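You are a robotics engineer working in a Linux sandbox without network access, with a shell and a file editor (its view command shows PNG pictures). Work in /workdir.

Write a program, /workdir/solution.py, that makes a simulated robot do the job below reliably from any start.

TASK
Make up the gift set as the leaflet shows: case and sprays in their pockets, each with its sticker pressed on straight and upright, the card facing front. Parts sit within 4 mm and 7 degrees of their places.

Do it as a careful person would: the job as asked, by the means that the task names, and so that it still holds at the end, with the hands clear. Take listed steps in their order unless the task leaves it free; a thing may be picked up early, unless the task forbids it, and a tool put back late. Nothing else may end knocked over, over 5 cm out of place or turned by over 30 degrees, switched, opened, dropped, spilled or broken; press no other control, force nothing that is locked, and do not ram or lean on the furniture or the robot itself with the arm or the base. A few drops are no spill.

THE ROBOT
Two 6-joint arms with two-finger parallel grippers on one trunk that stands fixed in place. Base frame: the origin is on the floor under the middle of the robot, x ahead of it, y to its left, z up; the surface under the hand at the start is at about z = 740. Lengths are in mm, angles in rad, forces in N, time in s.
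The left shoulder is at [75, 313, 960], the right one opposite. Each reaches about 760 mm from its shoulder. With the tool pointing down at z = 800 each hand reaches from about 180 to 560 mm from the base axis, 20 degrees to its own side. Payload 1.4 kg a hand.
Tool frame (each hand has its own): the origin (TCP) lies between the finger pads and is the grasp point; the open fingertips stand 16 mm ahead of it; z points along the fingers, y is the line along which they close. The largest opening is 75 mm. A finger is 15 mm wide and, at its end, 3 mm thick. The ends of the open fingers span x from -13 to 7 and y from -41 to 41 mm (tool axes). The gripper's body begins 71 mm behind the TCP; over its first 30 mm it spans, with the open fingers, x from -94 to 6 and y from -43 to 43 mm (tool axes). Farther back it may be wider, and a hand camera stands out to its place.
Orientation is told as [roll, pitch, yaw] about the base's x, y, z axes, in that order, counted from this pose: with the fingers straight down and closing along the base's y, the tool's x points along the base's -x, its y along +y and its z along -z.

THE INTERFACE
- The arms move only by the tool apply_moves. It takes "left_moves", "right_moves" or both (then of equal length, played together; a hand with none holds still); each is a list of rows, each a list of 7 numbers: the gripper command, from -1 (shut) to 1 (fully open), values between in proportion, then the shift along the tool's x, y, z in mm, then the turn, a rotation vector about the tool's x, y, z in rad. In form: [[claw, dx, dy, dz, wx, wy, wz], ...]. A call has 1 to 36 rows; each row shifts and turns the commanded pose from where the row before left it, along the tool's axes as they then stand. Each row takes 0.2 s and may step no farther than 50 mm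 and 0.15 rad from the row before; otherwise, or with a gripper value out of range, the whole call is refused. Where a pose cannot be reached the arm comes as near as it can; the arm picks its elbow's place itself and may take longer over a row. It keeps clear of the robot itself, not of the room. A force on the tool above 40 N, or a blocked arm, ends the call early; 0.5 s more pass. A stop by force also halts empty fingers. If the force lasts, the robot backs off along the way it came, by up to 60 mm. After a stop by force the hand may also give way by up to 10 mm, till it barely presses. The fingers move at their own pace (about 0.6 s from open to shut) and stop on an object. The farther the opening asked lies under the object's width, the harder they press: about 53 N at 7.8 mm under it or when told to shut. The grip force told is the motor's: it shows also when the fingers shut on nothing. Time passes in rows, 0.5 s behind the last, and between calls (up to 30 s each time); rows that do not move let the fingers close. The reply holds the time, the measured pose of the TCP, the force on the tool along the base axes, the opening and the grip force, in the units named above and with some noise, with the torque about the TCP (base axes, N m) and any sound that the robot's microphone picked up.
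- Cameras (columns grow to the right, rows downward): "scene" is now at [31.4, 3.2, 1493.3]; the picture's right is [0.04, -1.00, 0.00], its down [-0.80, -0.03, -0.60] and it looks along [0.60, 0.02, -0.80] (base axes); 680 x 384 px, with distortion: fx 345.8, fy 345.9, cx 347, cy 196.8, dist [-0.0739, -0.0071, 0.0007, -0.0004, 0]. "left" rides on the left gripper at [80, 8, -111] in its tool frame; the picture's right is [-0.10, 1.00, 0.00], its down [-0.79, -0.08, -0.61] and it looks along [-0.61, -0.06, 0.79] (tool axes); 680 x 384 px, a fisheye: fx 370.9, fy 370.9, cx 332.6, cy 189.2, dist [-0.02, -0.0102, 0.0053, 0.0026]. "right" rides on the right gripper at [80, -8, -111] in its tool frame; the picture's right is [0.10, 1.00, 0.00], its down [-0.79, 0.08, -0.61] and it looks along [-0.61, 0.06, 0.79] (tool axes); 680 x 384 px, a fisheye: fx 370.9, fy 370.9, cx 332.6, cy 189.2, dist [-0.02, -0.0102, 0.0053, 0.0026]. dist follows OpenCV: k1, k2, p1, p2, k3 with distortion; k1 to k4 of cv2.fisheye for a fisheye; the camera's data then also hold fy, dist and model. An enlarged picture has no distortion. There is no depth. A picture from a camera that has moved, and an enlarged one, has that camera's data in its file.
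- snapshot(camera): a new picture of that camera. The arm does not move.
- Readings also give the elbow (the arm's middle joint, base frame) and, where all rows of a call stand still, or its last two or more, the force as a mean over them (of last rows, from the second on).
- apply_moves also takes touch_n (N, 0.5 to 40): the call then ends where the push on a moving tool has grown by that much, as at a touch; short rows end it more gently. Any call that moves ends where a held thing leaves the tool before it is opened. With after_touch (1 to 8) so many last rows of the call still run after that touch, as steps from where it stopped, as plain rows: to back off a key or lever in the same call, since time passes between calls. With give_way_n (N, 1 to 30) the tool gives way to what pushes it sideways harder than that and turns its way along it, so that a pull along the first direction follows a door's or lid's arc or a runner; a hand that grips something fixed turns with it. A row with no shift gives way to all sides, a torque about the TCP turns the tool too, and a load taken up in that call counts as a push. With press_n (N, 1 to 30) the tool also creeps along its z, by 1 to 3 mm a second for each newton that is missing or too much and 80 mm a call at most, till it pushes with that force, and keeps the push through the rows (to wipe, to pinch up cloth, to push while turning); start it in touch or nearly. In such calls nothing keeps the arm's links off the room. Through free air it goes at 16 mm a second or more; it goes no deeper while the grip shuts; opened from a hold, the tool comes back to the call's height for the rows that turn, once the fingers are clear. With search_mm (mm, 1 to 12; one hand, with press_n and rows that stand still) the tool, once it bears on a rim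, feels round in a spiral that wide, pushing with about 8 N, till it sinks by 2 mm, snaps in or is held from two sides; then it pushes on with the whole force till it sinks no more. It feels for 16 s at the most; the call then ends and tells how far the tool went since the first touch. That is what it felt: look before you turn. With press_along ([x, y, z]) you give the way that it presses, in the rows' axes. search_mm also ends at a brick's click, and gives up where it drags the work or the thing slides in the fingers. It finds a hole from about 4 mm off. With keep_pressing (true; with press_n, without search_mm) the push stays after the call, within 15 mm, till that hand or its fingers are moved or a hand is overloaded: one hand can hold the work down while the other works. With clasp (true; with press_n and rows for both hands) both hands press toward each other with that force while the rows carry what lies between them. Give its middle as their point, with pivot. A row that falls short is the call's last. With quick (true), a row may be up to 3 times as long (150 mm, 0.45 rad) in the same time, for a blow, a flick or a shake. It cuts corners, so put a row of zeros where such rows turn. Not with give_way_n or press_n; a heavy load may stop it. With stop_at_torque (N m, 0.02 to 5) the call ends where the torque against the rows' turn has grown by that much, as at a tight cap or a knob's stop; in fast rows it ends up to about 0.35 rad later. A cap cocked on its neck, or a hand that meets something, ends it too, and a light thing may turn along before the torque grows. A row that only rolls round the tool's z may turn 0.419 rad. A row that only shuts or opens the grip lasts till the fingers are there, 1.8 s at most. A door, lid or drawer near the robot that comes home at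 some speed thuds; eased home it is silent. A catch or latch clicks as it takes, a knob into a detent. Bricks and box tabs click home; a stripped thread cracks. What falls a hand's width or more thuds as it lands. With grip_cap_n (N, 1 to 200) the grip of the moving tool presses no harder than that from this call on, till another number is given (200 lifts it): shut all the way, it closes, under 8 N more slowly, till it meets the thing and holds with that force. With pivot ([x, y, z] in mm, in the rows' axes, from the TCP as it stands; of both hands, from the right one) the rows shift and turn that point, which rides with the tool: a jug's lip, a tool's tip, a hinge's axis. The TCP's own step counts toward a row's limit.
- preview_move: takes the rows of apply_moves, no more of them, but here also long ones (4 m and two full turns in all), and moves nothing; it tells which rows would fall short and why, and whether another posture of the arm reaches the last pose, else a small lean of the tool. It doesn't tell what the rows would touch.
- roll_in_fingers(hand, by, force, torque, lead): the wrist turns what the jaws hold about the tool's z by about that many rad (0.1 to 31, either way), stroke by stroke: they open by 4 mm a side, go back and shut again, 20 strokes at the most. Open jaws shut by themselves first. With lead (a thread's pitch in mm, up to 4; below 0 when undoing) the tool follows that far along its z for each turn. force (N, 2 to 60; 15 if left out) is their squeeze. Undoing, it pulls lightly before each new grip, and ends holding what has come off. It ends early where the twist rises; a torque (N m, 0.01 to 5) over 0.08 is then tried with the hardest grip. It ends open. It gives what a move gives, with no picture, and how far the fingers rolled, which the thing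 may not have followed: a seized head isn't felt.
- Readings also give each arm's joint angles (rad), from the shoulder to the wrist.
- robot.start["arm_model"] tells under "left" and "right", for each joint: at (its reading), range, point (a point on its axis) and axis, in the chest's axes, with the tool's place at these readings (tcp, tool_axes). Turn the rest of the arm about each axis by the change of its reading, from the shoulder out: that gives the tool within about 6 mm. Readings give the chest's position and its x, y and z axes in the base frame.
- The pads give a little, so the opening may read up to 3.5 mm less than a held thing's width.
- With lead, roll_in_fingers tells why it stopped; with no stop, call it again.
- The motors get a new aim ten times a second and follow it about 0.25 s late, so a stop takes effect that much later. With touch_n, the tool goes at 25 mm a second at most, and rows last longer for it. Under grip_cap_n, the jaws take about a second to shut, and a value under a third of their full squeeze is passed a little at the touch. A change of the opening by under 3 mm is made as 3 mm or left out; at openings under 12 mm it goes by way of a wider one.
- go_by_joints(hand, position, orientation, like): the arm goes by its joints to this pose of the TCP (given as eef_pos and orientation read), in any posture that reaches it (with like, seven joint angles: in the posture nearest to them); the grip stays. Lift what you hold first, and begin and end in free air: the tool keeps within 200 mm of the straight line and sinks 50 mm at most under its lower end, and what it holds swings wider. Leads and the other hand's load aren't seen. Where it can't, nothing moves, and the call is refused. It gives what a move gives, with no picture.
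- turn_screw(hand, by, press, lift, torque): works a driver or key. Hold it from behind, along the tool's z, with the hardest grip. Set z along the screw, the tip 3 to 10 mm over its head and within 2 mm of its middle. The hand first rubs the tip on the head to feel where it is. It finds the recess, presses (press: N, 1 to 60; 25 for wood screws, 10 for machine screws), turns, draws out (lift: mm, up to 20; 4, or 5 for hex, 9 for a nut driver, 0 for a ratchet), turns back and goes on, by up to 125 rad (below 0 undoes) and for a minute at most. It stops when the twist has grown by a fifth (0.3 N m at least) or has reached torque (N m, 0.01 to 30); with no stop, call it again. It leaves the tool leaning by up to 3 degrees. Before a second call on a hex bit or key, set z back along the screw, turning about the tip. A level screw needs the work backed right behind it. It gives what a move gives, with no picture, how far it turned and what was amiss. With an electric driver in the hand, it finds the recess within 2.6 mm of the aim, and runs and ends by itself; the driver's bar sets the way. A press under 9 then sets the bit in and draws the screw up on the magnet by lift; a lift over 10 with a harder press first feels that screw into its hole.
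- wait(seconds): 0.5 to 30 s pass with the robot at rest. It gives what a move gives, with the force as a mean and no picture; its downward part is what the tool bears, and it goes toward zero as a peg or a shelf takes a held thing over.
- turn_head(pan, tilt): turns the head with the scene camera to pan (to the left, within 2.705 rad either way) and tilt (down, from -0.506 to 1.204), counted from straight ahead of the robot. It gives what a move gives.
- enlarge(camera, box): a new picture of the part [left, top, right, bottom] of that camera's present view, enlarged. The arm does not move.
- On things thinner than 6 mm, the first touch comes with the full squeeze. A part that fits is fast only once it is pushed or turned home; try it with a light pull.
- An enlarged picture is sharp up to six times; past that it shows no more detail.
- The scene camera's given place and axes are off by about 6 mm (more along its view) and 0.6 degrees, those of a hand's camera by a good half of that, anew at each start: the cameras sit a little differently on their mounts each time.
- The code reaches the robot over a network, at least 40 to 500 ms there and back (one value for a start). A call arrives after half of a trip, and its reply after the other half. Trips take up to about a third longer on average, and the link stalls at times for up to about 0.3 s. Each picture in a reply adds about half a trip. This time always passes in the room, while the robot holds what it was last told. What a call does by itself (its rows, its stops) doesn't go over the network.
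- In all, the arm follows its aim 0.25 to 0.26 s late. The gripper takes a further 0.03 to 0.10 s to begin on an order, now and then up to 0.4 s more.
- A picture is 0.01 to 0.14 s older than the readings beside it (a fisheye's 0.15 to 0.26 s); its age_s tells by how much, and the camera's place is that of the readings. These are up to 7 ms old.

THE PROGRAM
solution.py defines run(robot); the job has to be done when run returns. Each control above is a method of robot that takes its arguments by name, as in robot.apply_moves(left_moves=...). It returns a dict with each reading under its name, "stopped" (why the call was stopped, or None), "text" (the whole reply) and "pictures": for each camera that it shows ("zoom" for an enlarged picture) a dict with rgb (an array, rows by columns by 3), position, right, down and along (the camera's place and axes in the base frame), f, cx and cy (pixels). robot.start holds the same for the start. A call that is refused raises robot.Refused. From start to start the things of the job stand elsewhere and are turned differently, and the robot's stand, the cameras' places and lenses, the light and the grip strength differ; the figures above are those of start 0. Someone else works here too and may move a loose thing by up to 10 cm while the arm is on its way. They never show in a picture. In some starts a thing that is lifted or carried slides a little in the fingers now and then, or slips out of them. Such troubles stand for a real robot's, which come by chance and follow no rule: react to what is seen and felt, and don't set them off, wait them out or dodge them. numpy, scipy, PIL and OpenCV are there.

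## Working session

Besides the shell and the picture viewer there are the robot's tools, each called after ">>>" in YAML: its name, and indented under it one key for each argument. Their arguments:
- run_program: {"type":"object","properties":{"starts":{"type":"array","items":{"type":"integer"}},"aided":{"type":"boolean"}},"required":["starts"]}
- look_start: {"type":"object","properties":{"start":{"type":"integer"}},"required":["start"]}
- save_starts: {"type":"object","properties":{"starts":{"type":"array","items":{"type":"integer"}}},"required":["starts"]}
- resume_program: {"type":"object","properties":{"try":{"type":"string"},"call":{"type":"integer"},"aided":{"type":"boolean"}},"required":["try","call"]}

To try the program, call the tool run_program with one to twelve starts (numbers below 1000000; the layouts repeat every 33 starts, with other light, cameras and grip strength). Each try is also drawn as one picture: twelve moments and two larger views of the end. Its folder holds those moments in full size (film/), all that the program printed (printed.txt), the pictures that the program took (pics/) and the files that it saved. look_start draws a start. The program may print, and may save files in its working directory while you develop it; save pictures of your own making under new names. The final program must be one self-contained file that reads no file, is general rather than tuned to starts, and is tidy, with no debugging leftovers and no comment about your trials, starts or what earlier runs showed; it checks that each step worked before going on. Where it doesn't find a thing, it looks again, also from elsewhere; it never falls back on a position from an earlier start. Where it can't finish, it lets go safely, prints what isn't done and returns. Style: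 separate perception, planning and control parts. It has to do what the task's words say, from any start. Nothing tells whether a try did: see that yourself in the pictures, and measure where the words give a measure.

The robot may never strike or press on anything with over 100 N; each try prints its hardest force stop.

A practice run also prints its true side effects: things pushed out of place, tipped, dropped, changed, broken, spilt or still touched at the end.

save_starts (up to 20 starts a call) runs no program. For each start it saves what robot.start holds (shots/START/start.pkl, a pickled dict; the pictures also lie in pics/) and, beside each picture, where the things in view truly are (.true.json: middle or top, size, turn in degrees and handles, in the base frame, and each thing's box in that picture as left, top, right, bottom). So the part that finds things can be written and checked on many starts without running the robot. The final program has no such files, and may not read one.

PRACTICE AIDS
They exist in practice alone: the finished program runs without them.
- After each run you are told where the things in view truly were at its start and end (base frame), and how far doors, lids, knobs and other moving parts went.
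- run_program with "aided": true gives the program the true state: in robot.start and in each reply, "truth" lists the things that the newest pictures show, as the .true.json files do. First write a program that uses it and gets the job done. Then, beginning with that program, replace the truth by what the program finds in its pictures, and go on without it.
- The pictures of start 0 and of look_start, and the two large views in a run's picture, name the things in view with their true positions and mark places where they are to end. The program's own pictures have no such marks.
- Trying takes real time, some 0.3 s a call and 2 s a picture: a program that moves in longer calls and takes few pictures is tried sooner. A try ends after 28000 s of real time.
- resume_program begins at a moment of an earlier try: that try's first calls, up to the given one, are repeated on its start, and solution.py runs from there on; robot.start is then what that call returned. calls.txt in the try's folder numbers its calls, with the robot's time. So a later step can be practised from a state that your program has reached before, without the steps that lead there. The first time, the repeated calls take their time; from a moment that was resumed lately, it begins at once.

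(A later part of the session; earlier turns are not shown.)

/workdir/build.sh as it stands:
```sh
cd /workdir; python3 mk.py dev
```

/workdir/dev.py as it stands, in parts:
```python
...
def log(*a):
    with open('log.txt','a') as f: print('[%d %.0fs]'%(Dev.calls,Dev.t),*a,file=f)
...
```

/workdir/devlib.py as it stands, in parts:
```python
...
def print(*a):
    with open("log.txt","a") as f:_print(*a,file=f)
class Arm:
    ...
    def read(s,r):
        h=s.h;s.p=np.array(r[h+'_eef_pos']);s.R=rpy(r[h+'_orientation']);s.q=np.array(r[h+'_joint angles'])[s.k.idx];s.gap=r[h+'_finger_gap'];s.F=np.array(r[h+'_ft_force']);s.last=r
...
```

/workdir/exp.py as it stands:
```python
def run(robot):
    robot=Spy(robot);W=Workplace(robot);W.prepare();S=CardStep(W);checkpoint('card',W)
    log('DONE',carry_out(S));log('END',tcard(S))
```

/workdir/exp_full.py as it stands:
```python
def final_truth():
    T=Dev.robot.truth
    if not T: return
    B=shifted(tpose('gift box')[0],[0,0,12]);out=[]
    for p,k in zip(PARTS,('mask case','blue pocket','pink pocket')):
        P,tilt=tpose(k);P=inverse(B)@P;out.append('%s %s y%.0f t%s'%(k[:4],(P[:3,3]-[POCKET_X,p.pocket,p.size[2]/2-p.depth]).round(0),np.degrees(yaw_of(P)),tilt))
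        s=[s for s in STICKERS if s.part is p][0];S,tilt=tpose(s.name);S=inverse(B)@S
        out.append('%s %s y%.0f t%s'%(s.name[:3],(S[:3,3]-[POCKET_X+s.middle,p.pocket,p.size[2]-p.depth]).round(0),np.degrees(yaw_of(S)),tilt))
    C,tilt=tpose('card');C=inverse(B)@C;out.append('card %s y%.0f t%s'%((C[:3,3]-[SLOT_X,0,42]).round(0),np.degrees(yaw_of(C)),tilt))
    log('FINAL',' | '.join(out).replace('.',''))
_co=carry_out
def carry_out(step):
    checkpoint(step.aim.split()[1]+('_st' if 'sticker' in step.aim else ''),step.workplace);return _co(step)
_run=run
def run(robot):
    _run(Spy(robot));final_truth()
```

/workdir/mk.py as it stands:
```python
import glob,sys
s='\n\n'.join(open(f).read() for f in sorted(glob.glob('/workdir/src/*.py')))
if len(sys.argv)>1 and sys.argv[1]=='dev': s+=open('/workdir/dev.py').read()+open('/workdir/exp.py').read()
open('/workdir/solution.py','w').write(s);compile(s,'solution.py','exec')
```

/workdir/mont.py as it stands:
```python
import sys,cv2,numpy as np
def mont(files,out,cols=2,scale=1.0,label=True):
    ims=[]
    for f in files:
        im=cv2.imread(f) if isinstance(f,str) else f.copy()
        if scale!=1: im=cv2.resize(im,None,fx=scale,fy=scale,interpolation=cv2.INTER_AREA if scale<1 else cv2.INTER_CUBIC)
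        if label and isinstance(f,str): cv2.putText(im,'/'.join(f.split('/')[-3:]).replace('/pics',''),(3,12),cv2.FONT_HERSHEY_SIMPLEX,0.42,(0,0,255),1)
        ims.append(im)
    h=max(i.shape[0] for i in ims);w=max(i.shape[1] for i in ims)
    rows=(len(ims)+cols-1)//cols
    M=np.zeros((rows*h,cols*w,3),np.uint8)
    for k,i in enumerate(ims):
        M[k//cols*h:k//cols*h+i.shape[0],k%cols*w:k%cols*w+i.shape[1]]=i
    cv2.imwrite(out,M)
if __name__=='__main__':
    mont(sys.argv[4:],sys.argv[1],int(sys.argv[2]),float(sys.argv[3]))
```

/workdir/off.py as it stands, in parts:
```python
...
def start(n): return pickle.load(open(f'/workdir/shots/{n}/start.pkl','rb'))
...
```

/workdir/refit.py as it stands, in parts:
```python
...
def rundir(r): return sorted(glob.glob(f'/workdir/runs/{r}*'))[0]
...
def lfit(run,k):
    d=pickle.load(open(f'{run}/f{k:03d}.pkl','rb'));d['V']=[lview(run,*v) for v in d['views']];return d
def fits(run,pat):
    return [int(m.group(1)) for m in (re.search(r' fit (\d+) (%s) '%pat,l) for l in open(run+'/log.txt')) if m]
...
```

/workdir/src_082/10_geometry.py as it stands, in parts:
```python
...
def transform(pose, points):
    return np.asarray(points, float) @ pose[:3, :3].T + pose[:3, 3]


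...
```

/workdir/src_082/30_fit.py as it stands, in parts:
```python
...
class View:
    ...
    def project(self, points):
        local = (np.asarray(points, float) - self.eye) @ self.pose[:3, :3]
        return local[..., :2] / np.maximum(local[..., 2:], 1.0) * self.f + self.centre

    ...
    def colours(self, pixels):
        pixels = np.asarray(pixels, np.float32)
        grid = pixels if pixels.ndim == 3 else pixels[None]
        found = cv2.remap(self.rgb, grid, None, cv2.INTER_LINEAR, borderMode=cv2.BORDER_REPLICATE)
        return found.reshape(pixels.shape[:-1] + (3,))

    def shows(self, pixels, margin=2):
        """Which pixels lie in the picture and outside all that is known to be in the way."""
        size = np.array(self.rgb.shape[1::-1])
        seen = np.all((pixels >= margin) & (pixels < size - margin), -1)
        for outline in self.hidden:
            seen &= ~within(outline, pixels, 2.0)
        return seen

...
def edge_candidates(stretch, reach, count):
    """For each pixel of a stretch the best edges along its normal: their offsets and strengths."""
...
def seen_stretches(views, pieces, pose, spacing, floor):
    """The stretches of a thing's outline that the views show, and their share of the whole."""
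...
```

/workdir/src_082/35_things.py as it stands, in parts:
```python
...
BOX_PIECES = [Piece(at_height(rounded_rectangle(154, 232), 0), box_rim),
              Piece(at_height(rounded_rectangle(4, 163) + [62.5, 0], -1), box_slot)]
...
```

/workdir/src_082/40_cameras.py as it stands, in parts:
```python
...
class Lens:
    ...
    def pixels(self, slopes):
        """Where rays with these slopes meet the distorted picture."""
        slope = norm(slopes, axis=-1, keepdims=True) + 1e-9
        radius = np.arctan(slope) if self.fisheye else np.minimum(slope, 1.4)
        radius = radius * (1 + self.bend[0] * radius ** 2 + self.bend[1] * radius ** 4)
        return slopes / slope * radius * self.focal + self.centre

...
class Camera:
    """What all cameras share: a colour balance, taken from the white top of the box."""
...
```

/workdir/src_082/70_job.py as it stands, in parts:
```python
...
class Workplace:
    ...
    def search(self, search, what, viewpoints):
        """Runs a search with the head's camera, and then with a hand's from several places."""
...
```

```bash
cd /workdir && cat src/30_fit.py; python3 mont.py m.png 2 0.7 runs/084_start7328/v022.png runs/084_start7328/v023.png runs/084_start7328/v024.png runs/084_start7328/v025.png
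```

```text
# ---------------------------------------------------------------------------
# Perception: pictures, and fitting a known outline to them
# ---------------------------------------------------------------------------

class View:
    """An enlarged (undistorted) picture with the pose of its camera."""

    def __init__(self, picture, pose, gains=None):
        self.rgb = cv2.GaussianBlur(np.asarray(picture["rgb"], np.float32), (0, 0), 0.7)
        if gains is not None:
            self.rgb *= np.float32(gains)
        self.f = float(picture["f"])
        self.centre = np.array([picture["cx"], picture["cy"]], float)
        self.pose = pose
        self.hidden = []

    @property
    def eye(self):
        return self.pose[:3, 3]

    def project(self, points):
        local = (np.asarray(points, float) - self.eye) @ self.pose[:3, :3]
        return local[..., :2] / np.maximum(local[..., 2:], 1.0) * self.f + self.centre

    def grain(self, points):
        """The pixels that a step of the search for edges takes: one, or more where things are near."""
        return max(1.0, 0.28 * self.f / norm(points.mean(0) - self.eye))

    def colours(self, pixels):
        pixels = np.asarray(pixels, np.float32)
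        grid = pixels if pixels.ndim == 3 else pixels[None]
        found = cv2.remap(self.rgb, grid, None, cv2.INTER_LINEAR, borderMode=cv2.BORDER_REPLICATE)
        return found.reshape(pixels.shape[:-1] + (3,))

    def shows(self, pixels, margin=2):
        """Which pixels lie in the picture and outside all that is known to be in the way."""
        size = np.array(self.rgb.shape[1::-1])
        seen = np.all((pixels >= margin) & (pixels < size - margin), -1)
        for outline in self.hidden:
            seen &= ~within(outline, pixels, 2.0)
        return seen

    def hide(self, points):
        """Marks the convex body with these corners as being in the way."""
        pixels = self.project(points)
        self.hidden.append(pixels[hull_order(pixels)])


def hull_order(pixels):
    return cv2.convexHull(pixels.astype(np.float32), returnPoints=False).ravel()


def outward_normals(polygon):
    along = np.roll(polygon, -1, 0) - polygon
    return np.column_stack([along[:, 1], -along[:, 0]]) / (norm(along, axis=1)[:, None] + 1e-9)


def within(polygon, pixels, margin):
    """Which pixels lie in a convex polygon that is widened by a margin."""
    normals = outward_normals(polygon)
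    return np.all(pixels @ normals.T - np.sum(polygon * normals, 1) < margin, -1)


Piece = namedtuple("Piece", "corners test solid", defaults=(False,))
Piece.__doc__ = """A convex part of a thing, with a test of the colours on both sides of its outline.
A solid piece hides the outlines of the other pieces."""

Stretch = namedtuple("Stretch", "view test pixels normals jacobian")
Stretch.__doc__ = """What a view shows of one piece's outline, with how it moves as the thing does."""

Fit = namedtuple("Fit", "pose support seen covariance")
Fit.__doc__ = """A fitted pose, the share of the seen outline that lies on edges, and the share seen."""


def outline_samples(view, pieces, pose, spacing):
    """Points on each piece's outline as seen from the view, with their normals in the picture."""
    shapes = []
    for piece in pieces:
        corners = transform(pose, piece.corners)
        pixels = view.project(corners)
        order = hull_order(pixels)
        shapes.append((corners[order], pixels[order]))
    samples = []
    for index, (corners, polygon) in enumerate(shapes):
        sides = np.roll(corners, -1, 0) - corners
        lengths = norm(sides, axis=1) + 1e-9
        ends = np.cumsum(lengths)
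        places = np.arange(spacing / 2, ends[-1], spacing)
        side = np.searchsorted(ends, places)
        points = corners[side] + sides[side] * (1 - (ends[side] - places) / lengths[side])[:, None]
        pixels = view.project(points)
        free = np.ones(len(points), bool)
        for other, piece in enumerate(pieces):
            if piece.solid and other != index:
                free &= ~within(shapes[other][1], pixels, 1.0)
        samples.append((points[free], outward_normals(polygon)[side][free]))
    return samples


def edge_candidates(stretch, reach, count):
    """For each pixel of a stretch the best edges along its normal: their offsets and strengths."""
    view, test, pixels, normals, _ = stretch
    steps = np.arange(-reach - 2, reach + 3, dtype=float)
    lines = pixels[:, None] + steps[None, :, None] * normals[:, None]
    colours = view.colours(lines)
    slope = norm(colours[:, 2:] - colours[:, :-2], axis=2)
    before, here, after = slope[:, :-2], slope[:, 1:-1], slope[:, 2:]
    contrast = here / (colours[:, 2:-2].sum(2) + 60.0)
    strength = contrast ** 2 / (contrast ** 2 + 0.02 ** 2) * test(colours[:, :-4], colours[:, 4:])
    strength *= (here >= before) & (here > after) & view.shows(lines[:, 2:-2])
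    offsets = steps[2:-2] + 0.5 * (before - after) / np.minimum(before - 2 * here + after, -1e-6)
    best = np.argsort(-strength, axis=1)[:, :count]
    return np.take_along_axis(offsets, best, 1).clip(-2 * reach, 2 * reach), np.take_along_axis(strength, best, 1)


def pixel_jacobian(view, points, normals, origin):
    """How far each point moves along its normal, in pixels, for a twist about the origin."""
    axes = view.pose[:3, :3]
    local = (points - view.eye) @ axes
    depth = np.maximum(local[:, 2:], 1.0)
    pull = np.column_stack([normals, -np.sum(normals * local[:, :2] / depth, 1)]) * view.f / depth @ axes.T
    return np.hstack([pull, np.cross(points - origin, pull)])


def match_edges(jacobian, offsets, strengths, state, starts, widths):
    """Slides an outline onto edge candidates from several starts, and keeps the best result.

    `state` is the present deviation from the expected pose in standard deviations;
    the starts and the result are steps from there."""
    steps = starts.copy()
    weight = min(1.0, 60.0 / len(offsets))
    for width in widths:
        misses = offsets[None] - (steps @ jacobian.T)[:, :, None]
        likeness = strengths[None] * np.exp(-0.5 * (misses / width) ** 2)
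        shares = likeness / (likeness.sum(2, keepdims=True) + 0.15)
        scale = weight / (0.6 * width) ** 2
        information = np.einsum("hn,ni,nj->hij", shares.sum(2) * scale, jacobian, jacobian, optimize=True)
        information += np.eye(len(state))
        pull = ((shares * offsets[None]).sum(2) * scale) @ jacobian - state
        steps = np.linalg.solve(information, pull[..., None])[..., 0]
    misses = offsets[None] - (steps @ jacobian.T)[:, :, None]
    hits = (strengths[None] * np.exp(-0.5 * (misses / widths[-1]) ** 2)).max(2)
    best = np.argmax(2.0 * weight * hits.sum(1) - 0.5 * ((steps + state) ** 2).sum(1))
    return steps[best], hits[best], information[best]


def seen_stretches(views, pieces, pose, spacing, floor):
    """The stretches of a thing's outline that the views show, and their share of the whole."""
    stretches, total = [], 0
    for view in views:
        for piece, (points, normals) in zip(pieces, outline_samples(view, pieces, pose, spacing)):
            seen = view.shows(view.project(points)) & (points[:, 2] > floor)
            total += len(points)
            if seen.any():
                points, normals = points[seen], normals[seen]
                grain = view.grain(points)
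                jacobian = pixel_jacobian(view, points, normals, pose[:3, 3]) / grain
                stretches.append(Stretch(view, piece.test, view.project(points), normals * grain, jacobian))
    return stretches, sum(len(stretch.pixels) for stretch in stretches) / max(total, 1)


def fit_outline(views, pieces, pose, freedom, spacing=2.0, floor=-np.inf):
    """Fits a thing's pose to pictures. The rows of `freedom` are the twists, one
    standard deviation each, by which it may differ from the expected pose.
    What lies below the height `floor` is taken as hidden."""
    freedom = np.asarray(freedom, float)
    expected, state = pose, np.zeros(len(freedom))
    random = np.random.default_rng(0)
    for stage, (limit, tries) in enumerate([(150, 48), (14, 12), (5, 1), (4, 1)]):
        stretches, seen = seen_stretches(views, pieces, pose, spacing, floor)
        if sum(len(stretch.pixels) for stretch in stretches) < 12:
            return Fit(expected, 0.0, 0.0, freedom.T @ freedom)
        jacobian = np.vstack([stretch.jacobian for stretch in stretches]) @ freedom.T
        spread = np.percentile(norm(jacobian, axis=1), 80)
        reach = int(np.clip(3 * spread, 4, limit))
        candidates = [edge_candidates(stretch, reach, 6 if reach > 20 else 3) for stretch in stretches]
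        offsets, strengths = (np.vstack(part) for part in zip(*candidates))
        starts = random.normal(size=(tries, len(state))) * min(1.2, reach / (2.5 * spread))
        starts[0] = 0
        widths = np.geomspace(max(reach / 5, 1.2), 1.0 if stage else max(1.2, reach / 30), 8)
        step, hits, information = match_edges(jacobian, offsets, strengths, state, starts, widths)
        state = state + step
        pose = displaced(expected, state @ freedom)
    covariance = freedom.T @ np.linalg.solve(information, freedom)
    return Fit(pose, float(np.mean(hits > 0.25)), seen, covariance)


def freedom_of(shift, turn, axes=np.eye(3)):
    """Standard deviations along three axes (mm) and about them (degrees), as twists."""
    return np.diag([*shift, *rad(turn)]) @ np.kron(np.eye(2), axes.T)


def trusted(fit, least_support=0.55):
    return fit.support >= least_support and fit.seen >= 0.25
```

View /workdir/m.png

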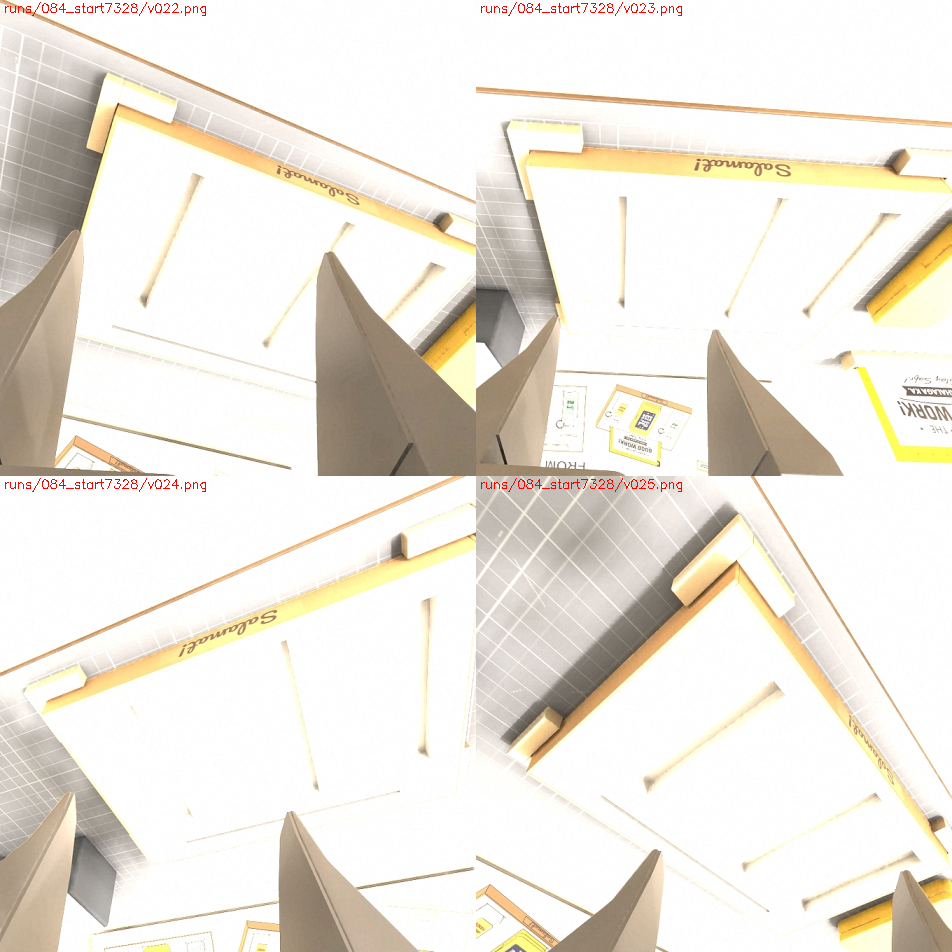

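```bash
cd /workdir && cat > t1.py <<'E'
from refit import *
run=rundir('084_start7328')
ims=[]
for k in (11,14,15,16,17):
    d=lfit(run,k);v=d['V'][0];pose=d['fit'][0]
    im=v.raw.copy()
    st,seen=seen_stretches([v],BOX_PIECES,pose,2.0,-np.inf)
    tot=hit=wash=0
    for s in st:
        o,g=edge_candidates(s,4,3);h=(g*np.exp(-.5*o**2)).max(1)>.25
        c=v.colours(s.pixels[:,None]+np.arange(-3,4)[None,:,None]*s.normals[:,None])
        w=c.min((1,2))>243
        tot+=len(h);hit+=h.sum();wash+=(w&~h).sum()
        for u,hh,ww in zip(s.pixels,h,w): cv2.circle(im,tuple(int(x) for x in u*8),14,(0,200,0) if hh else (255,0,0) if ww else (0,0,255),-1,cv2.LINE_AA,3)
    print(k,tot,hit,wash,hit/(tot-wash),v.raw.reshape(-1,3).max(0),np.percentile(v.raw.min(2),[50,75,90]))
    cv2.imwrite(f't{k}.png',im)
E
python3 t1.py; python3 mont.py m.png 3 0.6 runs/084_start7328/v004.png t11.png t14.png t15.png t16.png t17.png; grep -n "BOX_PIECES" -B3 -A12 src/35_things.py | head -80
```

```text
11 477 471 0 0.9874213836477987 [175 193 209] [ 72. 109. 147.]
14 388 181 1 0.46770025839793283 [255 255 255] [252. 255. 255.]
15 541 172 277 0.6515151515151515 [255 255 255] [253. 255. 255.]
16 502 140 118 0.3645833333333333 [255 255 255] [253. 255. 255.]
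17 488 231 62 0.5422535211267606 [255 255 255] [252. 255. 255.]
103-    return [Piece(at_height(rounded_rectangle(length - 2.4, width - 2.4, 3), 0), test)]
104-
105-
106:BOX_PIECES = [Piece(at_height(rounded_rectangle(154, 232), 0), box_rim),
107-              Piece(at_height(rounded_rectangle(4, 163) + [62.5, 0], -1), box_slot)]
108-CASE_PIECES = [Piece(slab(112.2, 56, 8.2, [(-11.7, 2.2), (-9.5, 0), (10.4, 0), (11.7, 1.2)]), edge_of(yellow))]
109-CARD_PIECES = [Piece(cuboid((-0.5, -CARD_WIDTH / 2, 0), (0.5, CARD_WIDTH / 2, CARD_HEIGHT)), edge_of(yellow))]
110-
111-Part = namedtuple("Part", "name colour pieces size balance pocket depth extras")
112-Part.__doc__ = """A part with its size, the x of its centre of weight, the y and depth of its pocket
113-and the corners of what sticks out of it. Its frame has the origin in its middle and x along it."""
114-
115-Sticker = namedtuple("Sticker", "name colour pieces size part middle")
116-Sticker.__doc__ = """A sticker, the part it goes on and the x of its middle there."""
117-
118-KEY_RING = [((14, -33, -3), (38, -10, 3))]
```

View /workdir/m.png

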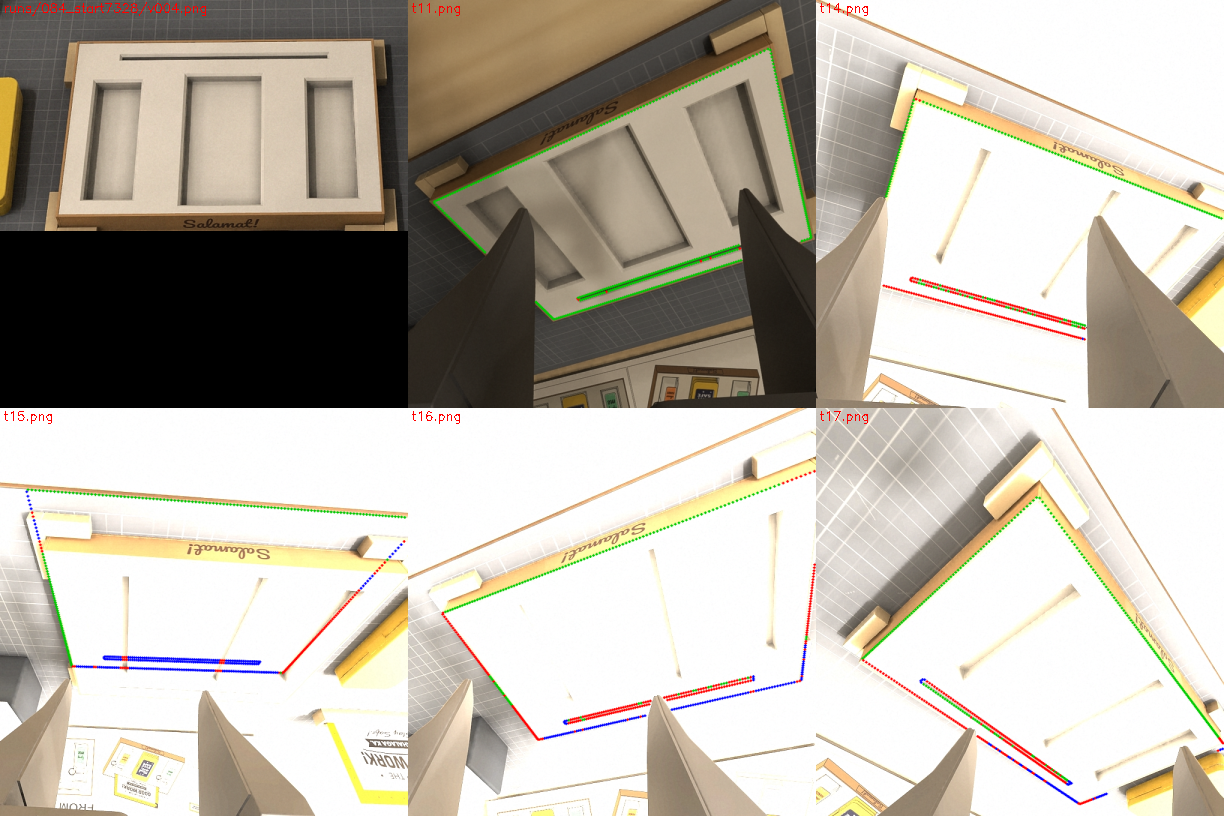

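```bash
cd /workdir && cat > t2.py <<'E'
from refit import *
import os
seen={}
for run in sorted(glob.glob('runs/0[5-8]*_start*')):
    st=run.split('start')[1]
    if st in seen or not os.path.exists(run+'/log.txt'): continue
    ks=fits(run,'fit_landmark')
    if len(ks)<6 or ' find_mount ' not in open(run+'/log.txt').read(): continue
    o=[]
    for k in (fits(run,'find_box')[0],ks[0],ks[3]):
        try:
            d=lfit(run,k);v=d['V'][0];px=v.project(transform(d['fit'][0],Camera.WHITE_SPOTS));px=px[v.shows(px)].astype(int)
            o.append(int(np.median(v.raw[px[:,1],px[:,0]].mean(1))))
        except Exception as e: o.append(-1)
    seen[st]=o
A=np.array(list(seen.values()));print(len(A))
for c in range(3): print(np.percentile(A[:,c],[0,5,25,50,75,95,98,100]))
print([(k,v) for k,v in seen.items() if max(v)>225])
E
python3 t2.py; ls runs/084_start7328/pics | head; python3 mont.py m.png 3 0.6 runs/084_start7328/pics/000_scene.png runs/084_start7328/pics/000_left.png runs/084_start7328/pics/000_right.png runs/084_start7328/v001.png runs/084_start7328/v002.png $(ls runs/084_start7328/pics/*right.png | tail -1)
```

```text
104
[144.  148.4 164.8 177.5 191.2 209.4 222.4 231. ]
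[126.  146.4 162.  172.  187.2 209.8 215.9 234. ]
[122.  141.2 153.8 164.  177.2 200.5 211.6 254. ]
[('42', [231, 210, 186]), ('3505', [197, 194, 251]), ('3540', [197, 234, 187]), ('7328', [201, 171, 254])]
000_left.json
000_left.png
000_right.json
000_right.png
000_scene.json
000_scene.png
003_zoom.json
003_zoom.png
007_zoom.json
007_zoom.png
```

View /workdir/m.png

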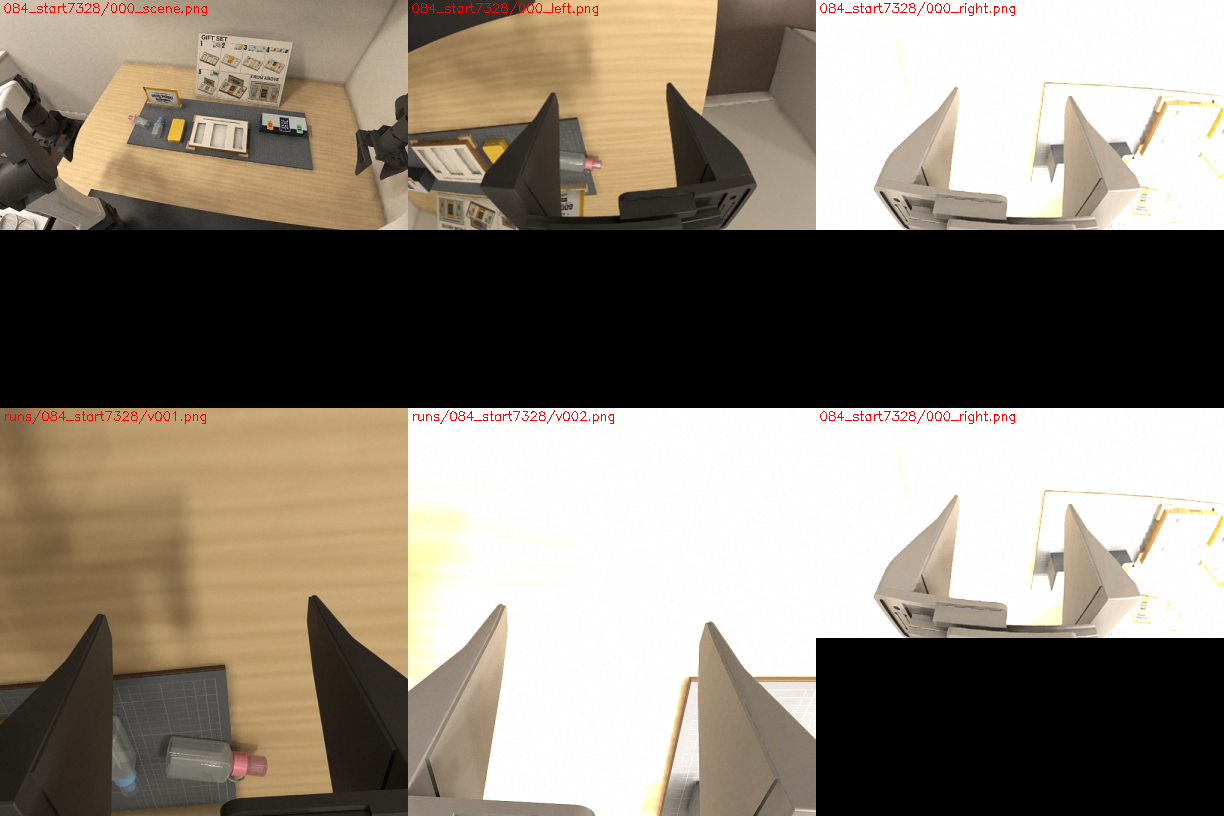

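```bash
cd /workdir && cat > t3.py <<'E'
import glob,cv2,numpy as np,re
S={}
for f in sorted(glob.glob('runs/*_start*/pics/000_scene.png')+glob.glob('shots/*/pics/000_scene.png')):
    m=re.search(r'start(\d+)|shots/(\d+)',f);st=m[1] or m[2]
    if st in S: continue
    o=[]
    for c in('scene','left','right'):
        im=cv2.imread(f.replace('scene',c))
        o+= [(int(np.median(im)),round(float((im.max(2)>250).mean()),2)) if im is not None else (0,0)]
    S[st]=o
print(len(S))
A=np.array(list(S.values()))
for c in range(3): print(np.percentile(A[:,c,0],[0,2,5,25,50,75,95,98,100]))
for k,v in S.items():
    if max(x[1] for x in v)>.04: print(k,v)
E
python3 t3.py; ls -d runs/*3505* runs/*3540*
```

```text
106
[102.   105.   107.5  118.   126.5  140.   152.75 161.8  169.  ]
[ 92.    93.5  100.75 117.25 127.   140.   150.   157.7  184.  ]
[ 86.    95.3   98.   114.   121.   133.75 148.5  158.6  254.  ]
5 [(150, 0.02), (163, 0.15), (149, 0.0)]
3 [(144, 0.0), (147, 0.09), (147, 0.0)]
42 [(165, 0.06), (145, 0.0), (135, 0.0)]
44 [(129, 0.0), (149, 0.12), (124, 0.0)]
495011 [(148, 0.0), (150, 0.08), (143, 0.0)]
3505 [(148, 0.0), (158, 0.12), (171, 0.04)]
3540 [(141, 0.0), (184, 0.27), (147, 0.0)]
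3574 [(147, 0.0), (140, 0.17), (128, 0.0)]
7298 [(124, 0.0), (145, 0.1), (142, 0.0)]
7328 [(144, 0.01), (120, 0.0), (254, 0.8)]
7330 [(142, 0.0), (155, 0.08), (143, 0.0)]
runs/076_start3505
runs/076_start3540
runs/077_start3505
```

```bash
cd /workdir && cp -r src src_084 && cp exp_full.py exp.py && sh build.sh
```

```text
(no output)
```

>>> run_program:
  starts: [7338,7339,7340,7341,7342,7343,7344,7345,7359,7360,7361,7362]
  aided: true

```text
start 7338: the program ran to its end; ended at 842 s after 460 calls; force stops 0; side effects: none; picture: runs/085_start7338/film.png
truly, at the start (base frame, mm): yellow mask case middle [490.0, 192.0, 759.0], turned -88.0 degrees; pink pocket spray middle [499.0, 347.0, 765.0], turned -95.0 degrees; blue pocket spray middle [496.0, 269.0, 765.0], turned -86.0 degrees; navy sticker middle [556.0, -260.0, 814.0], turned -90.0 degrees; green sticker middle [543.0, -320.0, 814.0], turned -90.0 degrees; orange sticker middle [543.0, -200.0, 814.0], turned -90.0 degrees; yellow greeting card middle [628.0, 290.0, 811.0], turned -90.0 degrees; pen pot middle [-15.0, 630.0, 799.0], turned 180.0 degrees; sticker peel block middle [572.0, -260.0, 781.0], turned -90.0 degrees
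truly, at the end (base frame, mm): yellow mask case middle [488.0, 5.0, 774.0], turned -90.0 degrees; pink pocket spray middle [489.0, 79.0, 777.0], turned -90.0 degrees; blue pocket spray middle [488.0, -86.0, 777.0], turned -90.0 degrees; navy sticker middle [487.0, 4.0, 785.0], turned -90.0 degrees; green sticker middle [467.0, 86.0, 794.0], turned -89.0 degrees; orange sticker middle [467.0, -78.0, 794.0], turned -90.0 degrees; yellow greeting card middle [564.0, 4.0, 814.0], turned -90.0 degrees; pen pot middle [-15.0, 630.0, 799.0], turned 180.0 degrees; sticker peel block middle [571.0, -260.0, 781.0], turned -90.0 degrees
The gift set is made up.

start 7339: the program ran to its end; ended at 847 s after 465 calls; force stops 0; side effects: none; picture: runs/085_start7339/film.png
truly, at the start (base frame, mm): yellow mask case middle [490.0, 192.0, 759.0], turned -88.0 degrees; pink pocket spray middle [499.0, 347.0, 765.0], turned -95.0 degrees; blue pocket spray middle [496.0, 269.0, 765.0], turned -86.0 degrees; navy sticker middle [556.0, -260.0, 814.0], turned -90.0 degrees; green sticker middle [543.0, -320.0, 814.0], turned -90.0 degrees; orange sticker middle [543.0, -200.0, 814.0], turned -90.0 degrees; yellow greeting card middle [628.0, 290.0, 811.0], turned -90.0 degrees; pen pot middle [-15.0, 630.0, 799.0], turned 180.0 degrees; sticker peel block middle [572.0, -260.0, 781.0], turned -90.0 degrees
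truly, at the end (base frame, mm): yellow mask case middle [490.0, 4.0, 774.0], turned -90.0 degrees; pink pocket spray middle [489.0, 78.0, 777.0], turned -91.0 degrees; blue pocket spray middle [489.0, -86.0, 777.0], turned -90.0 degrees; navy sticker middle [490.0, 3.0, 785.0], turned -90.0 degrees; green sticker middle [469.0, 87.0, 794.0], turned -91.0 degrees; orange sticker middle [467.0, -78.0, 794.0], turned -90.0 degrees; yellow greeting card middle [565.0, 4.0, 814.0], turned -90.0 degrees; pen pot middle [-15.0, 630.0, 799.0], turned 180.0 degrees; sticker peel block middle [573.0, -260.0, 781.0], turned -90.0 degrees
The gift set is made up.

start 7340: the program ran to its end; ended at 829 s after 441 calls; force stops 0; side effects: none; picture: runs/085_start7340/film.png
truly, at the start (base frame, mm): yellow mask case middle [490.0, 242.0, 759.0], turned -88.0 degrees; pink pocket spray middle [514.0, 420.0, 765.0], turned 20.0 degrees; blue pocket spray middle [496.0, 319.0, 765.0], turned -86.0 degrees; navy sticker middle [556.0, -210.0, 814.0], turned -90.0 degrees; green sticker middle [543.0, -270.0, 814.0], turned -90.0 degrees; orange sticker middle [543.0, -150.0, 814.0], turned -90.0 degrees; yellow greeting card middle [628.0, 340.0, 811.0], turned -90.0 degrees; gift box middle [500.0, 55.0, 760.0], turned -90.0 degrees; sticker peel block middle [572.0, -210.0, 781.0], turned -90.0 degrees; gift set board middle [545.0, 55.0, 753.0], turned -90.0 degrees
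truly, at the end (base frame, mm): yellow mask case middle [489.0, 56.0, 774.0], turned -90.0 degrees; pink pocket spray middle [487.0, 130.0, 777.0], turned -90.0 degrees; blue pocket spray middle [488.0, -34.0, 777.0], turned -90.0 degrees; navy sticker middle [489.0, 56.0, 785.0], turned -90.0 degrees; green sticker middle [467.0, 138.0, 794.0], turned -89.0 degrees; orange sticker middle [467.0, -27.0, 794.0], turned -89.0 degrees; yellow greeting card middle [564.0, 56.0, 814.0], turned -90.0 degrees; sticker peel block middle [571.0, -209.0, 781.0], turned -90.0 degrees
The gift set is made up.

start 7341: the program ran to its end; ended at 1196 s after 660 calls; force stops 0; side effects: none; picture: runs/085_start7341/film.png
truly, at the start (base frame, mm): yellow mask case middle [490.0, 192.0, 759.0], turned -88.0 degrees; pink pocket spray middle [499.0, 347.0, 765.0], turned -95.0 degrees; blue pocket spray middle [496.0, 269.0, 765.0], turned -86.0 degrees; navy sticker middle [556.0, -260.0, 814.0], turned -90.0 degrees; green sticker middle [543.0, -320.0, 814.0], turned -90.0 degrees; orange sticker middle [543.0, -200.0, 814.0], turned -90.0 degrees; yellow greeting card middle [628.0, 290.0, 811.0], turned -90.0 degrees; pen pot middle [-15.0, 630.0, 799.0], turned 180.0 degrees; sticker peel block middle [572.0, -260.0, 781.0], turned -90.0 degrees
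truly, at the end (base frame, mm): yellow mask case middle [489.0, 4.0, 774.0], turned -90.0 degrees; pink pocket spray middle [488.0, 79.0, 777.0], turned -90.0 degrees; blue pocket spray middle [489.0, -86.0, 777.0], turned -90.0 degrees; navy sticker middle [490.0, 4.0, 785.0], turned -92.0 degrees; green sticker middle [467.0, 87.0, 794.0], turned -90.0 degrees; orange sticker middle [467.0, -79.0, 794.0], turned -91.0 degrees; yellow greeting card middle [565.0, 5.0, 814.0], turned -90.0 degrees; pen pot middle [-15.0, 630.0, 799.0], turned 180.0 degrees; sticker peel block middle [572.0, -260.0, 781.0], turned -90.0 degrees
The gift set is made up.

start 7342: the program ran to its end; ended at 849 s after 483 calls; force stops 0; side effects: none; picture: runs/085_start7342/film.png
truly, at the start (base frame, mm): yellow mask case middle [490.0, 142.0, 759.0], turned -88.0 degrees; pink pocket spray middle [499.0, 297.0, 765.0], turned -95.0 degrees; blue pocket spray middle [496.0, 219.0, 765.0], turned -86.0 degrees; navy sticker middle [556.0, -310.0, 814.0], turned -90.0 degrees; green sticker middle [543.0, -370.0, 814.0], turned -90.0 degrees; orange sticker middle [543.0, -250.0, 814.0], turned -90.0 degrees; yellow greeting card middle [627.0, 240.0, 811.0], turned -90.0 degrees; gift box middle [500.0, -45.0, 760.0], turned -90.0 degrees; sticker peel block middle [572.0, -310.0, 781.0], turned -90.0 degrees; gift set board middle [545.0, -45.0, 753.0], turned -90.0 degrees
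truly, at the end (base frame, mm): yellow mask case middle [487.0, -47.0, 774.0], turned -90.0 degrees; pink pocket spray middle [488.0, 29.0, 777.0], turned -90.0 degrees; blue pocket spray middle [488.0, -136.0, 777.0], turned -90.0 degrees; navy sticker middle [486.0, -46.0, 785.0], turned -90.0 degrees; green sticker middle [465.0, 38.0, 794.0], turned -90.0 degrees; orange sticker middle [465.0, -129.0, 794.0], turned -89.0 degrees; yellow greeting card middle [564.0, -46.0, 814.0], turned -90.0 degrees; pen pot middle [-15.0, 580.0, 799.0], turned 180.0 degrees; sticker peel block middle [572.0, -310.0, 781.0], turned -90.0 degrees
The gift set is made up.

start 7343: the program ran to its end; ended at 837 s after 473 calls; force stops 0; side effects: none; picture: runs/085_start7343/film.png
truly, at the start (base frame, mm): yellow mask case middle [490.0, 192.0, 759.0], turned -88.0 degrees; pink pocket spray middle [499.0, 347.0, 765.0], turned -95.0 degrees; blue pocket spray middle [496.0, 269.0, 765.0], turned -86.0 degrees; navy sticker middle [556.0, -260.0, 814.0], turned -90.0 degrees; green sticker middle [543.0, -320.0, 814.0], turned -90.0 degrees; orange sticker middle [543.0, -200.0, 814.0], turned -90.0 degrees; yellow greeting card middle [628.0, 290.0, 811.0], turned -90.0 degrees; pen pot middle [-15.0, 630.0, 799.0], turned 180.0 degrees; sticker peel block middle [572.0, -260.0, 781.0], turned -90.0 degrees
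truly, at the end (base frame, mm): yellow mask case middle [489.0, 5.0, 774.0], turned -90.0 degrees; pink pocket spray middle [488.0, 79.0, 777.0], turned -90.0 degrees; blue pocket spray middle [489.0, -86.0, 777.0], turned -90.0 degrees; navy sticker middle [489.0, 6.0, 785.0], turned -90.0 degrees; green sticker middle [467.0, 88.0, 794.0], turned -91.0 degrees; orange sticker middle [467.0, -79.0, 794.0], turned -89.0 degrees; yellow greeting card middle [564.0, 4.0, 814.0], turned -90.0 degrees; pen pot middle [-15.0, 630.0, 799.0], turned 180.0 degrees; sticker peel block middle [571.0, -260.0, 781.0], turned -90.0 degrees
The gift set is made up.

start 7344: the program ran to its end; ended at 839 s after 490 calls; force stops 0; side effects: none; picture: runs/085_start7344/film.png
truly, at the start (base frame, mm): yellow mask case middle [490.0, 192.0, 759.0], turned -88.0 degrees; pink pocket spray middle [515.0, 381.0, 765.0], turned 15.0 degrees; blue pocket spray middle [496.0, 269.0, 765.0], turned -86.0 degrees; navy sticker middle [556.0, -260.0, 814.0], turned -90.0 degrees; green sticker middle [543.0, -320.0, 814.0], turned -90.0 degrees; orange sticker middle [543.0, -200.0, 814.0], turned -90.0 degrees; yellow greeting card middle [628.0, 290.0, 811.0], turned -90.0 degrees; pen pot middle [-15.0, 630.0, 799.0], turned 180.0 degrees; sticker peel block middle [572.0, -260.0, 781.0], turned -90.0 degrees
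truly, at the end (base frame, mm): yellow mask case middle [489.0, 4.0, 774.0], turned -90.0 degrees; pink pocket spray middle [488.0, 79.0, 777.0], turned -90.0 degrees; blue pocket spray middle [489.0, -86.0, 777.0], turned -90.0 degrees; navy sticker middle [488.0, 3.0, 785.0], turned -91.0 degrees; green sticker middle [467.0, 88.0, 794.0], turned -89.0 degrees; orange sticker middle [468.0, -78.0, 794.0], turned -89.0 degrees; yellow greeting card middle [563.0, 5.0, 814.0], turned -90.0 degrees; pen pot middle [-15.0, 630.0, 799.0], turned 180.0 degrees; sticker peel block middle [571.0, -260.0, 781.0], turned -90.0 degrees
The gift set is made up.

start 7345: the program ran to its end; ended at 781 s after 471 calls; force stops 0; side effects: none; picture: runs/085_start7345/film.png
truly, at the start (base frame, mm): yellow mask case middle [490.0, 242.0, 759.0], turned -88.0 degrees; pink pocket spray middle [506.0, 426.0, 765.0], turned 33.0 degrees; blue pocket spray middle [496.0, 319.0, 765.0], turned -86.0 degrees; navy sticker middle [556.0, -210.0, 814.0], turned -90.0 degrees; green sticker middle [543.0, -270.0, 814.0], turned -90.0 degrees; orange sticker middle [543.0, -150.0, 814.0], turned -90.0 degrees; yellow greeting card middle [628.0, 340.0, 811.0], turned -90.0 degrees; pen pot middle [-15.0, 680.0, 799.0], turned 180.0 degrees; sticker peel block middle [572.0, -210.0, 781.0], turned -90.0 degrees
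truly, at the end (base frame, mm): yellow mask case middle [490.0, 56.0, 774.0], turned -90.0 degrees; pink pocket spray middle [488.0, 131.0, 777.0], turned -90.0 degrees; blue pocket spray middle [488.0, -35.0, 777.0], turned -90.0 degrees; navy sticker middle [489.0, 55.0, 785.0], turned -90.0 degrees; green sticker middle [467.0, 139.0, 794.0], turned -90.0 degrees; orange sticker middle [467.0, -26.0, 794.0], turned -90.0 degrees; yellow greeting card middle [564.0, 55.0, 814.0], turned -90.0 degrees; pen pot middle [-15.0, 680.0, 799.0], turned 180.0 degrees; sticker peel block middle [571.0, -210.0, 781.0], turned -90.0 degrees
The gift set is made up.

start 7359: the program ran to its end; ended at 945 s after 520 calls; force stops 0; side effects: none; picture: runs/085_start7359/film.png
truly, at the start (base frame, mm): yellow mask case middle [494.0, 172.0, 759.0], turned 89.0 degrees; pink pocket spray middle [499.0, 347.0, 765.0], turned -95.0 degrees; blue pocket spray middle [476.0, 260.0, 765.0], turned 73.0 degrees; navy sticker middle [556.0, -260.0, 814.0], turned -90.0 degrees; green sticker middle [543.0, -320.0, 814.0], turned -90.0 degrees; orange sticker middle [543.0, -200.0, 814.0], turned -90.0 degrees; yellow greeting card middle [627.0, 290.0, 811.0], turned -90.0 degrees; pen pot middle [-15.0, 630.0, 799.0], turned 180.0 degrees; sticker peel block middle [572.0, -260.0, 781.0], turned -90.0 degrees
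truly, at the end (base frame, mm): yellow mask case middle [489.0, 5.0, 774.0], turned -90.0 degrees; pink pocket spray middle [490.0, 80.0, 777.0], turned -90.0 degrees; blue pocket spray middle [489.0, -85.0, 777.0], turned -90.0 degrees; navy sticker middle [487.0, 4.0, 785.0], turned -90.0 degrees; green sticker middle [468.0, 86.0, 794.0], turned -89.0 degrees; orange sticker middle [468.0, -77.0, 794.0], turned -90.0 degrees; yellow greeting card middle [562.0, 5.0, 814.0], turned -90.0 degrees; pen pot middle [-15.0, 630.0, 799.0], turned 180.0 degrees; sticker peel block middle [572.0, -260.0, 781.0], turned -90.0 degrees
The gift set is made up.

start 7360: the program ran to its end; ended at 803 s after 453 calls; force stops 0; side effects: none; picture: runs/085_start7360/film.png
truly, at the start (base frame, mm): yellow mask case middle [490.0, 142.0, 759.0], turned -88.0 degrees; pink pocket spray middle [480.0, 334.0, 765.0], turned 9.0 degrees; blue pocket spray middle [496.0, 219.0, 765.0], turned -86.0 degrees; navy sticker middle [556.0, -310.0, 814.0], turned -90.0 degrees; green sticker middle [543.0, -370.0, 814.0], turned -90.0 degrees; orange sticker middle [543.0, -250.0, 814.0], turned -90.0 degrees; yellow greeting card middle [628.0, 240.0, 811.0], turned -90.0 degrees; pen pot middle [-15.0, 580.0, 799.0], turned 180.0 degrees; sticker peel block middle [572.0, -310.0, 781.0], turned -90.0 degrees
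truly, at the end (base frame, mm): yellow mask case middle [488.0, -46.0, 774.0], turned -90.0 degrees; pink pocket spray middle [488.0, 29.0, 777.0], turned -90.0 degrees; blue pocket spray middle [488.0, -136.0, 777.0], turned -90.0 degrees; navy sticker middle [488.0, -45.0, 785.0], turned -90.0 degrees; green sticker middle [467.0, 37.0, 794.0], turned -90.0 degrees; orange sticker middle [467.0, -129.0, 794.0], turned -90.0 degrees; yellow greeting card middle [562.0, -47.0, 814.0], turned -90.0 degrees; pen pot middle [-15.0, 580.0, 799.0], turned 180.0 degrees; sticker peel block middle [570.0, -310.0, 781.0], turned -90.0 degrees
The gift set is made up.

start 7361: the program ran to its end; ended at 850 s after 521 calls; force stops 0; side effects: none; picture: runs/085_start7361/film.png
truly, at the start (base frame, mm): yellow mask case middle [490.0, 242.0, 759.0], turned -88.0 degrees; pink pocket spray middle [517.0, 426.0, 765.0], turned -17.0 degrees; blue pocket spray middle [496.0, 319.0, 765.0], turned -86.0 degrees; navy sticker middle [556.0, -210.0, 814.0], turned -90.0 degrees; green sticker middle [543.0, -270.0, 814.0], turned -90.0 degrees; orange sticker middle [543.0, -150.0, 814.0], turned -90.0 degrees; yellow greeting card middle [628.0, 340.0, 811.0], turned -90.0 degrees; pen pot middle [-15.0, 680.0, 799.0], turned 180.0 degrees; sticker peel block middle [572.0, -210.0, 781.0], turned -90.0 degrees
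truly, at the end (base frame, mm): yellow mask case middle [490.0, 54.0, 774.0], turned -90.0 degrees; pink pocket spray middle [488.0, 129.0, 777.0], turned -90.0 degrees; blue pocket spray middle [489.0, -36.0, 777.0], turned -90.0 degrees; navy sticker middle [489.0, 55.0, 785.0], turned -90.0 degrees; green sticker middle [467.0, 136.0, 794.0], turned -90.0 degrees; orange sticker middle [467.0, -30.0, 794.0], turned -91.0 degrees; yellow greeting card middle [562.0, 54.0, 814.0], turned -90.0 degrees; pen pot middle [-15.0, 680.0, 799.0], turned 180.0 degrees; sticker peel block middle [571.0, -210.0, 781.0], turned -90.0 degrees
The gift set is made up.

start 7362: the program ran to its end; ended at 881 s after 470 calls; force stops 0; side effects: none; picture: runs/085_start7362/film.png
truly, at the start (base frame, mm): yellow mask case middle [490.0, 192.0, 759.0], turned -88.0 degrees; pink pocket spray middle [499.0, 347.0, 765.0], turned -95.0 degrees; blue pocket spray middle [496.0, 269.0, 765.0], turned -86.0 degrees; navy sticker middle [556.0, -260.0, 814.0], turned -90.0 degrees; green sticker middle [543.0, -320.0, 814.0], turned -90.0 degrees; orange sticker middle [543.0, -200.0, 814.0], turned -90.0 degrees; yellow greeting card middle [628.0, 290.0, 811.0], turned -90.0 degrees; pen pot middle [-15.0, 630.0, 799.0], turned 180.0 degrees; sticker peel block middle [572.0, -260.0, 781.0], turned -90.0 degrees
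truly, at the end (base frame, mm): yellow mask case middle [490.0, 3.0, 774.0], turned -90.0 degrees; pink pocket spray middle [490.0, 79.0, 777.0], turned -90.0 degrees; blue pocket spray middle [490.0, -86.0, 777.0], turned -90.0 degrees; navy sticker middle [490.0, 3.0, 785.0], turned -91.0 degrees; green sticker middle [468.0, 87.0, 794.0], turned -89.0 degrees; orange sticker middle [468.0, -79.0, 794.0], turned -90.0 degrees; yellow greeting card middle [565.0, 4.0, 814.0], turned -90.0 degrees; pen pot middle [-15.0, 630.0, 799.0], turned 180.0 degrees; sticker peel block middle [570.0, -260.0, 781.0], turned -90.0 degrees
The gift set is made up.
```

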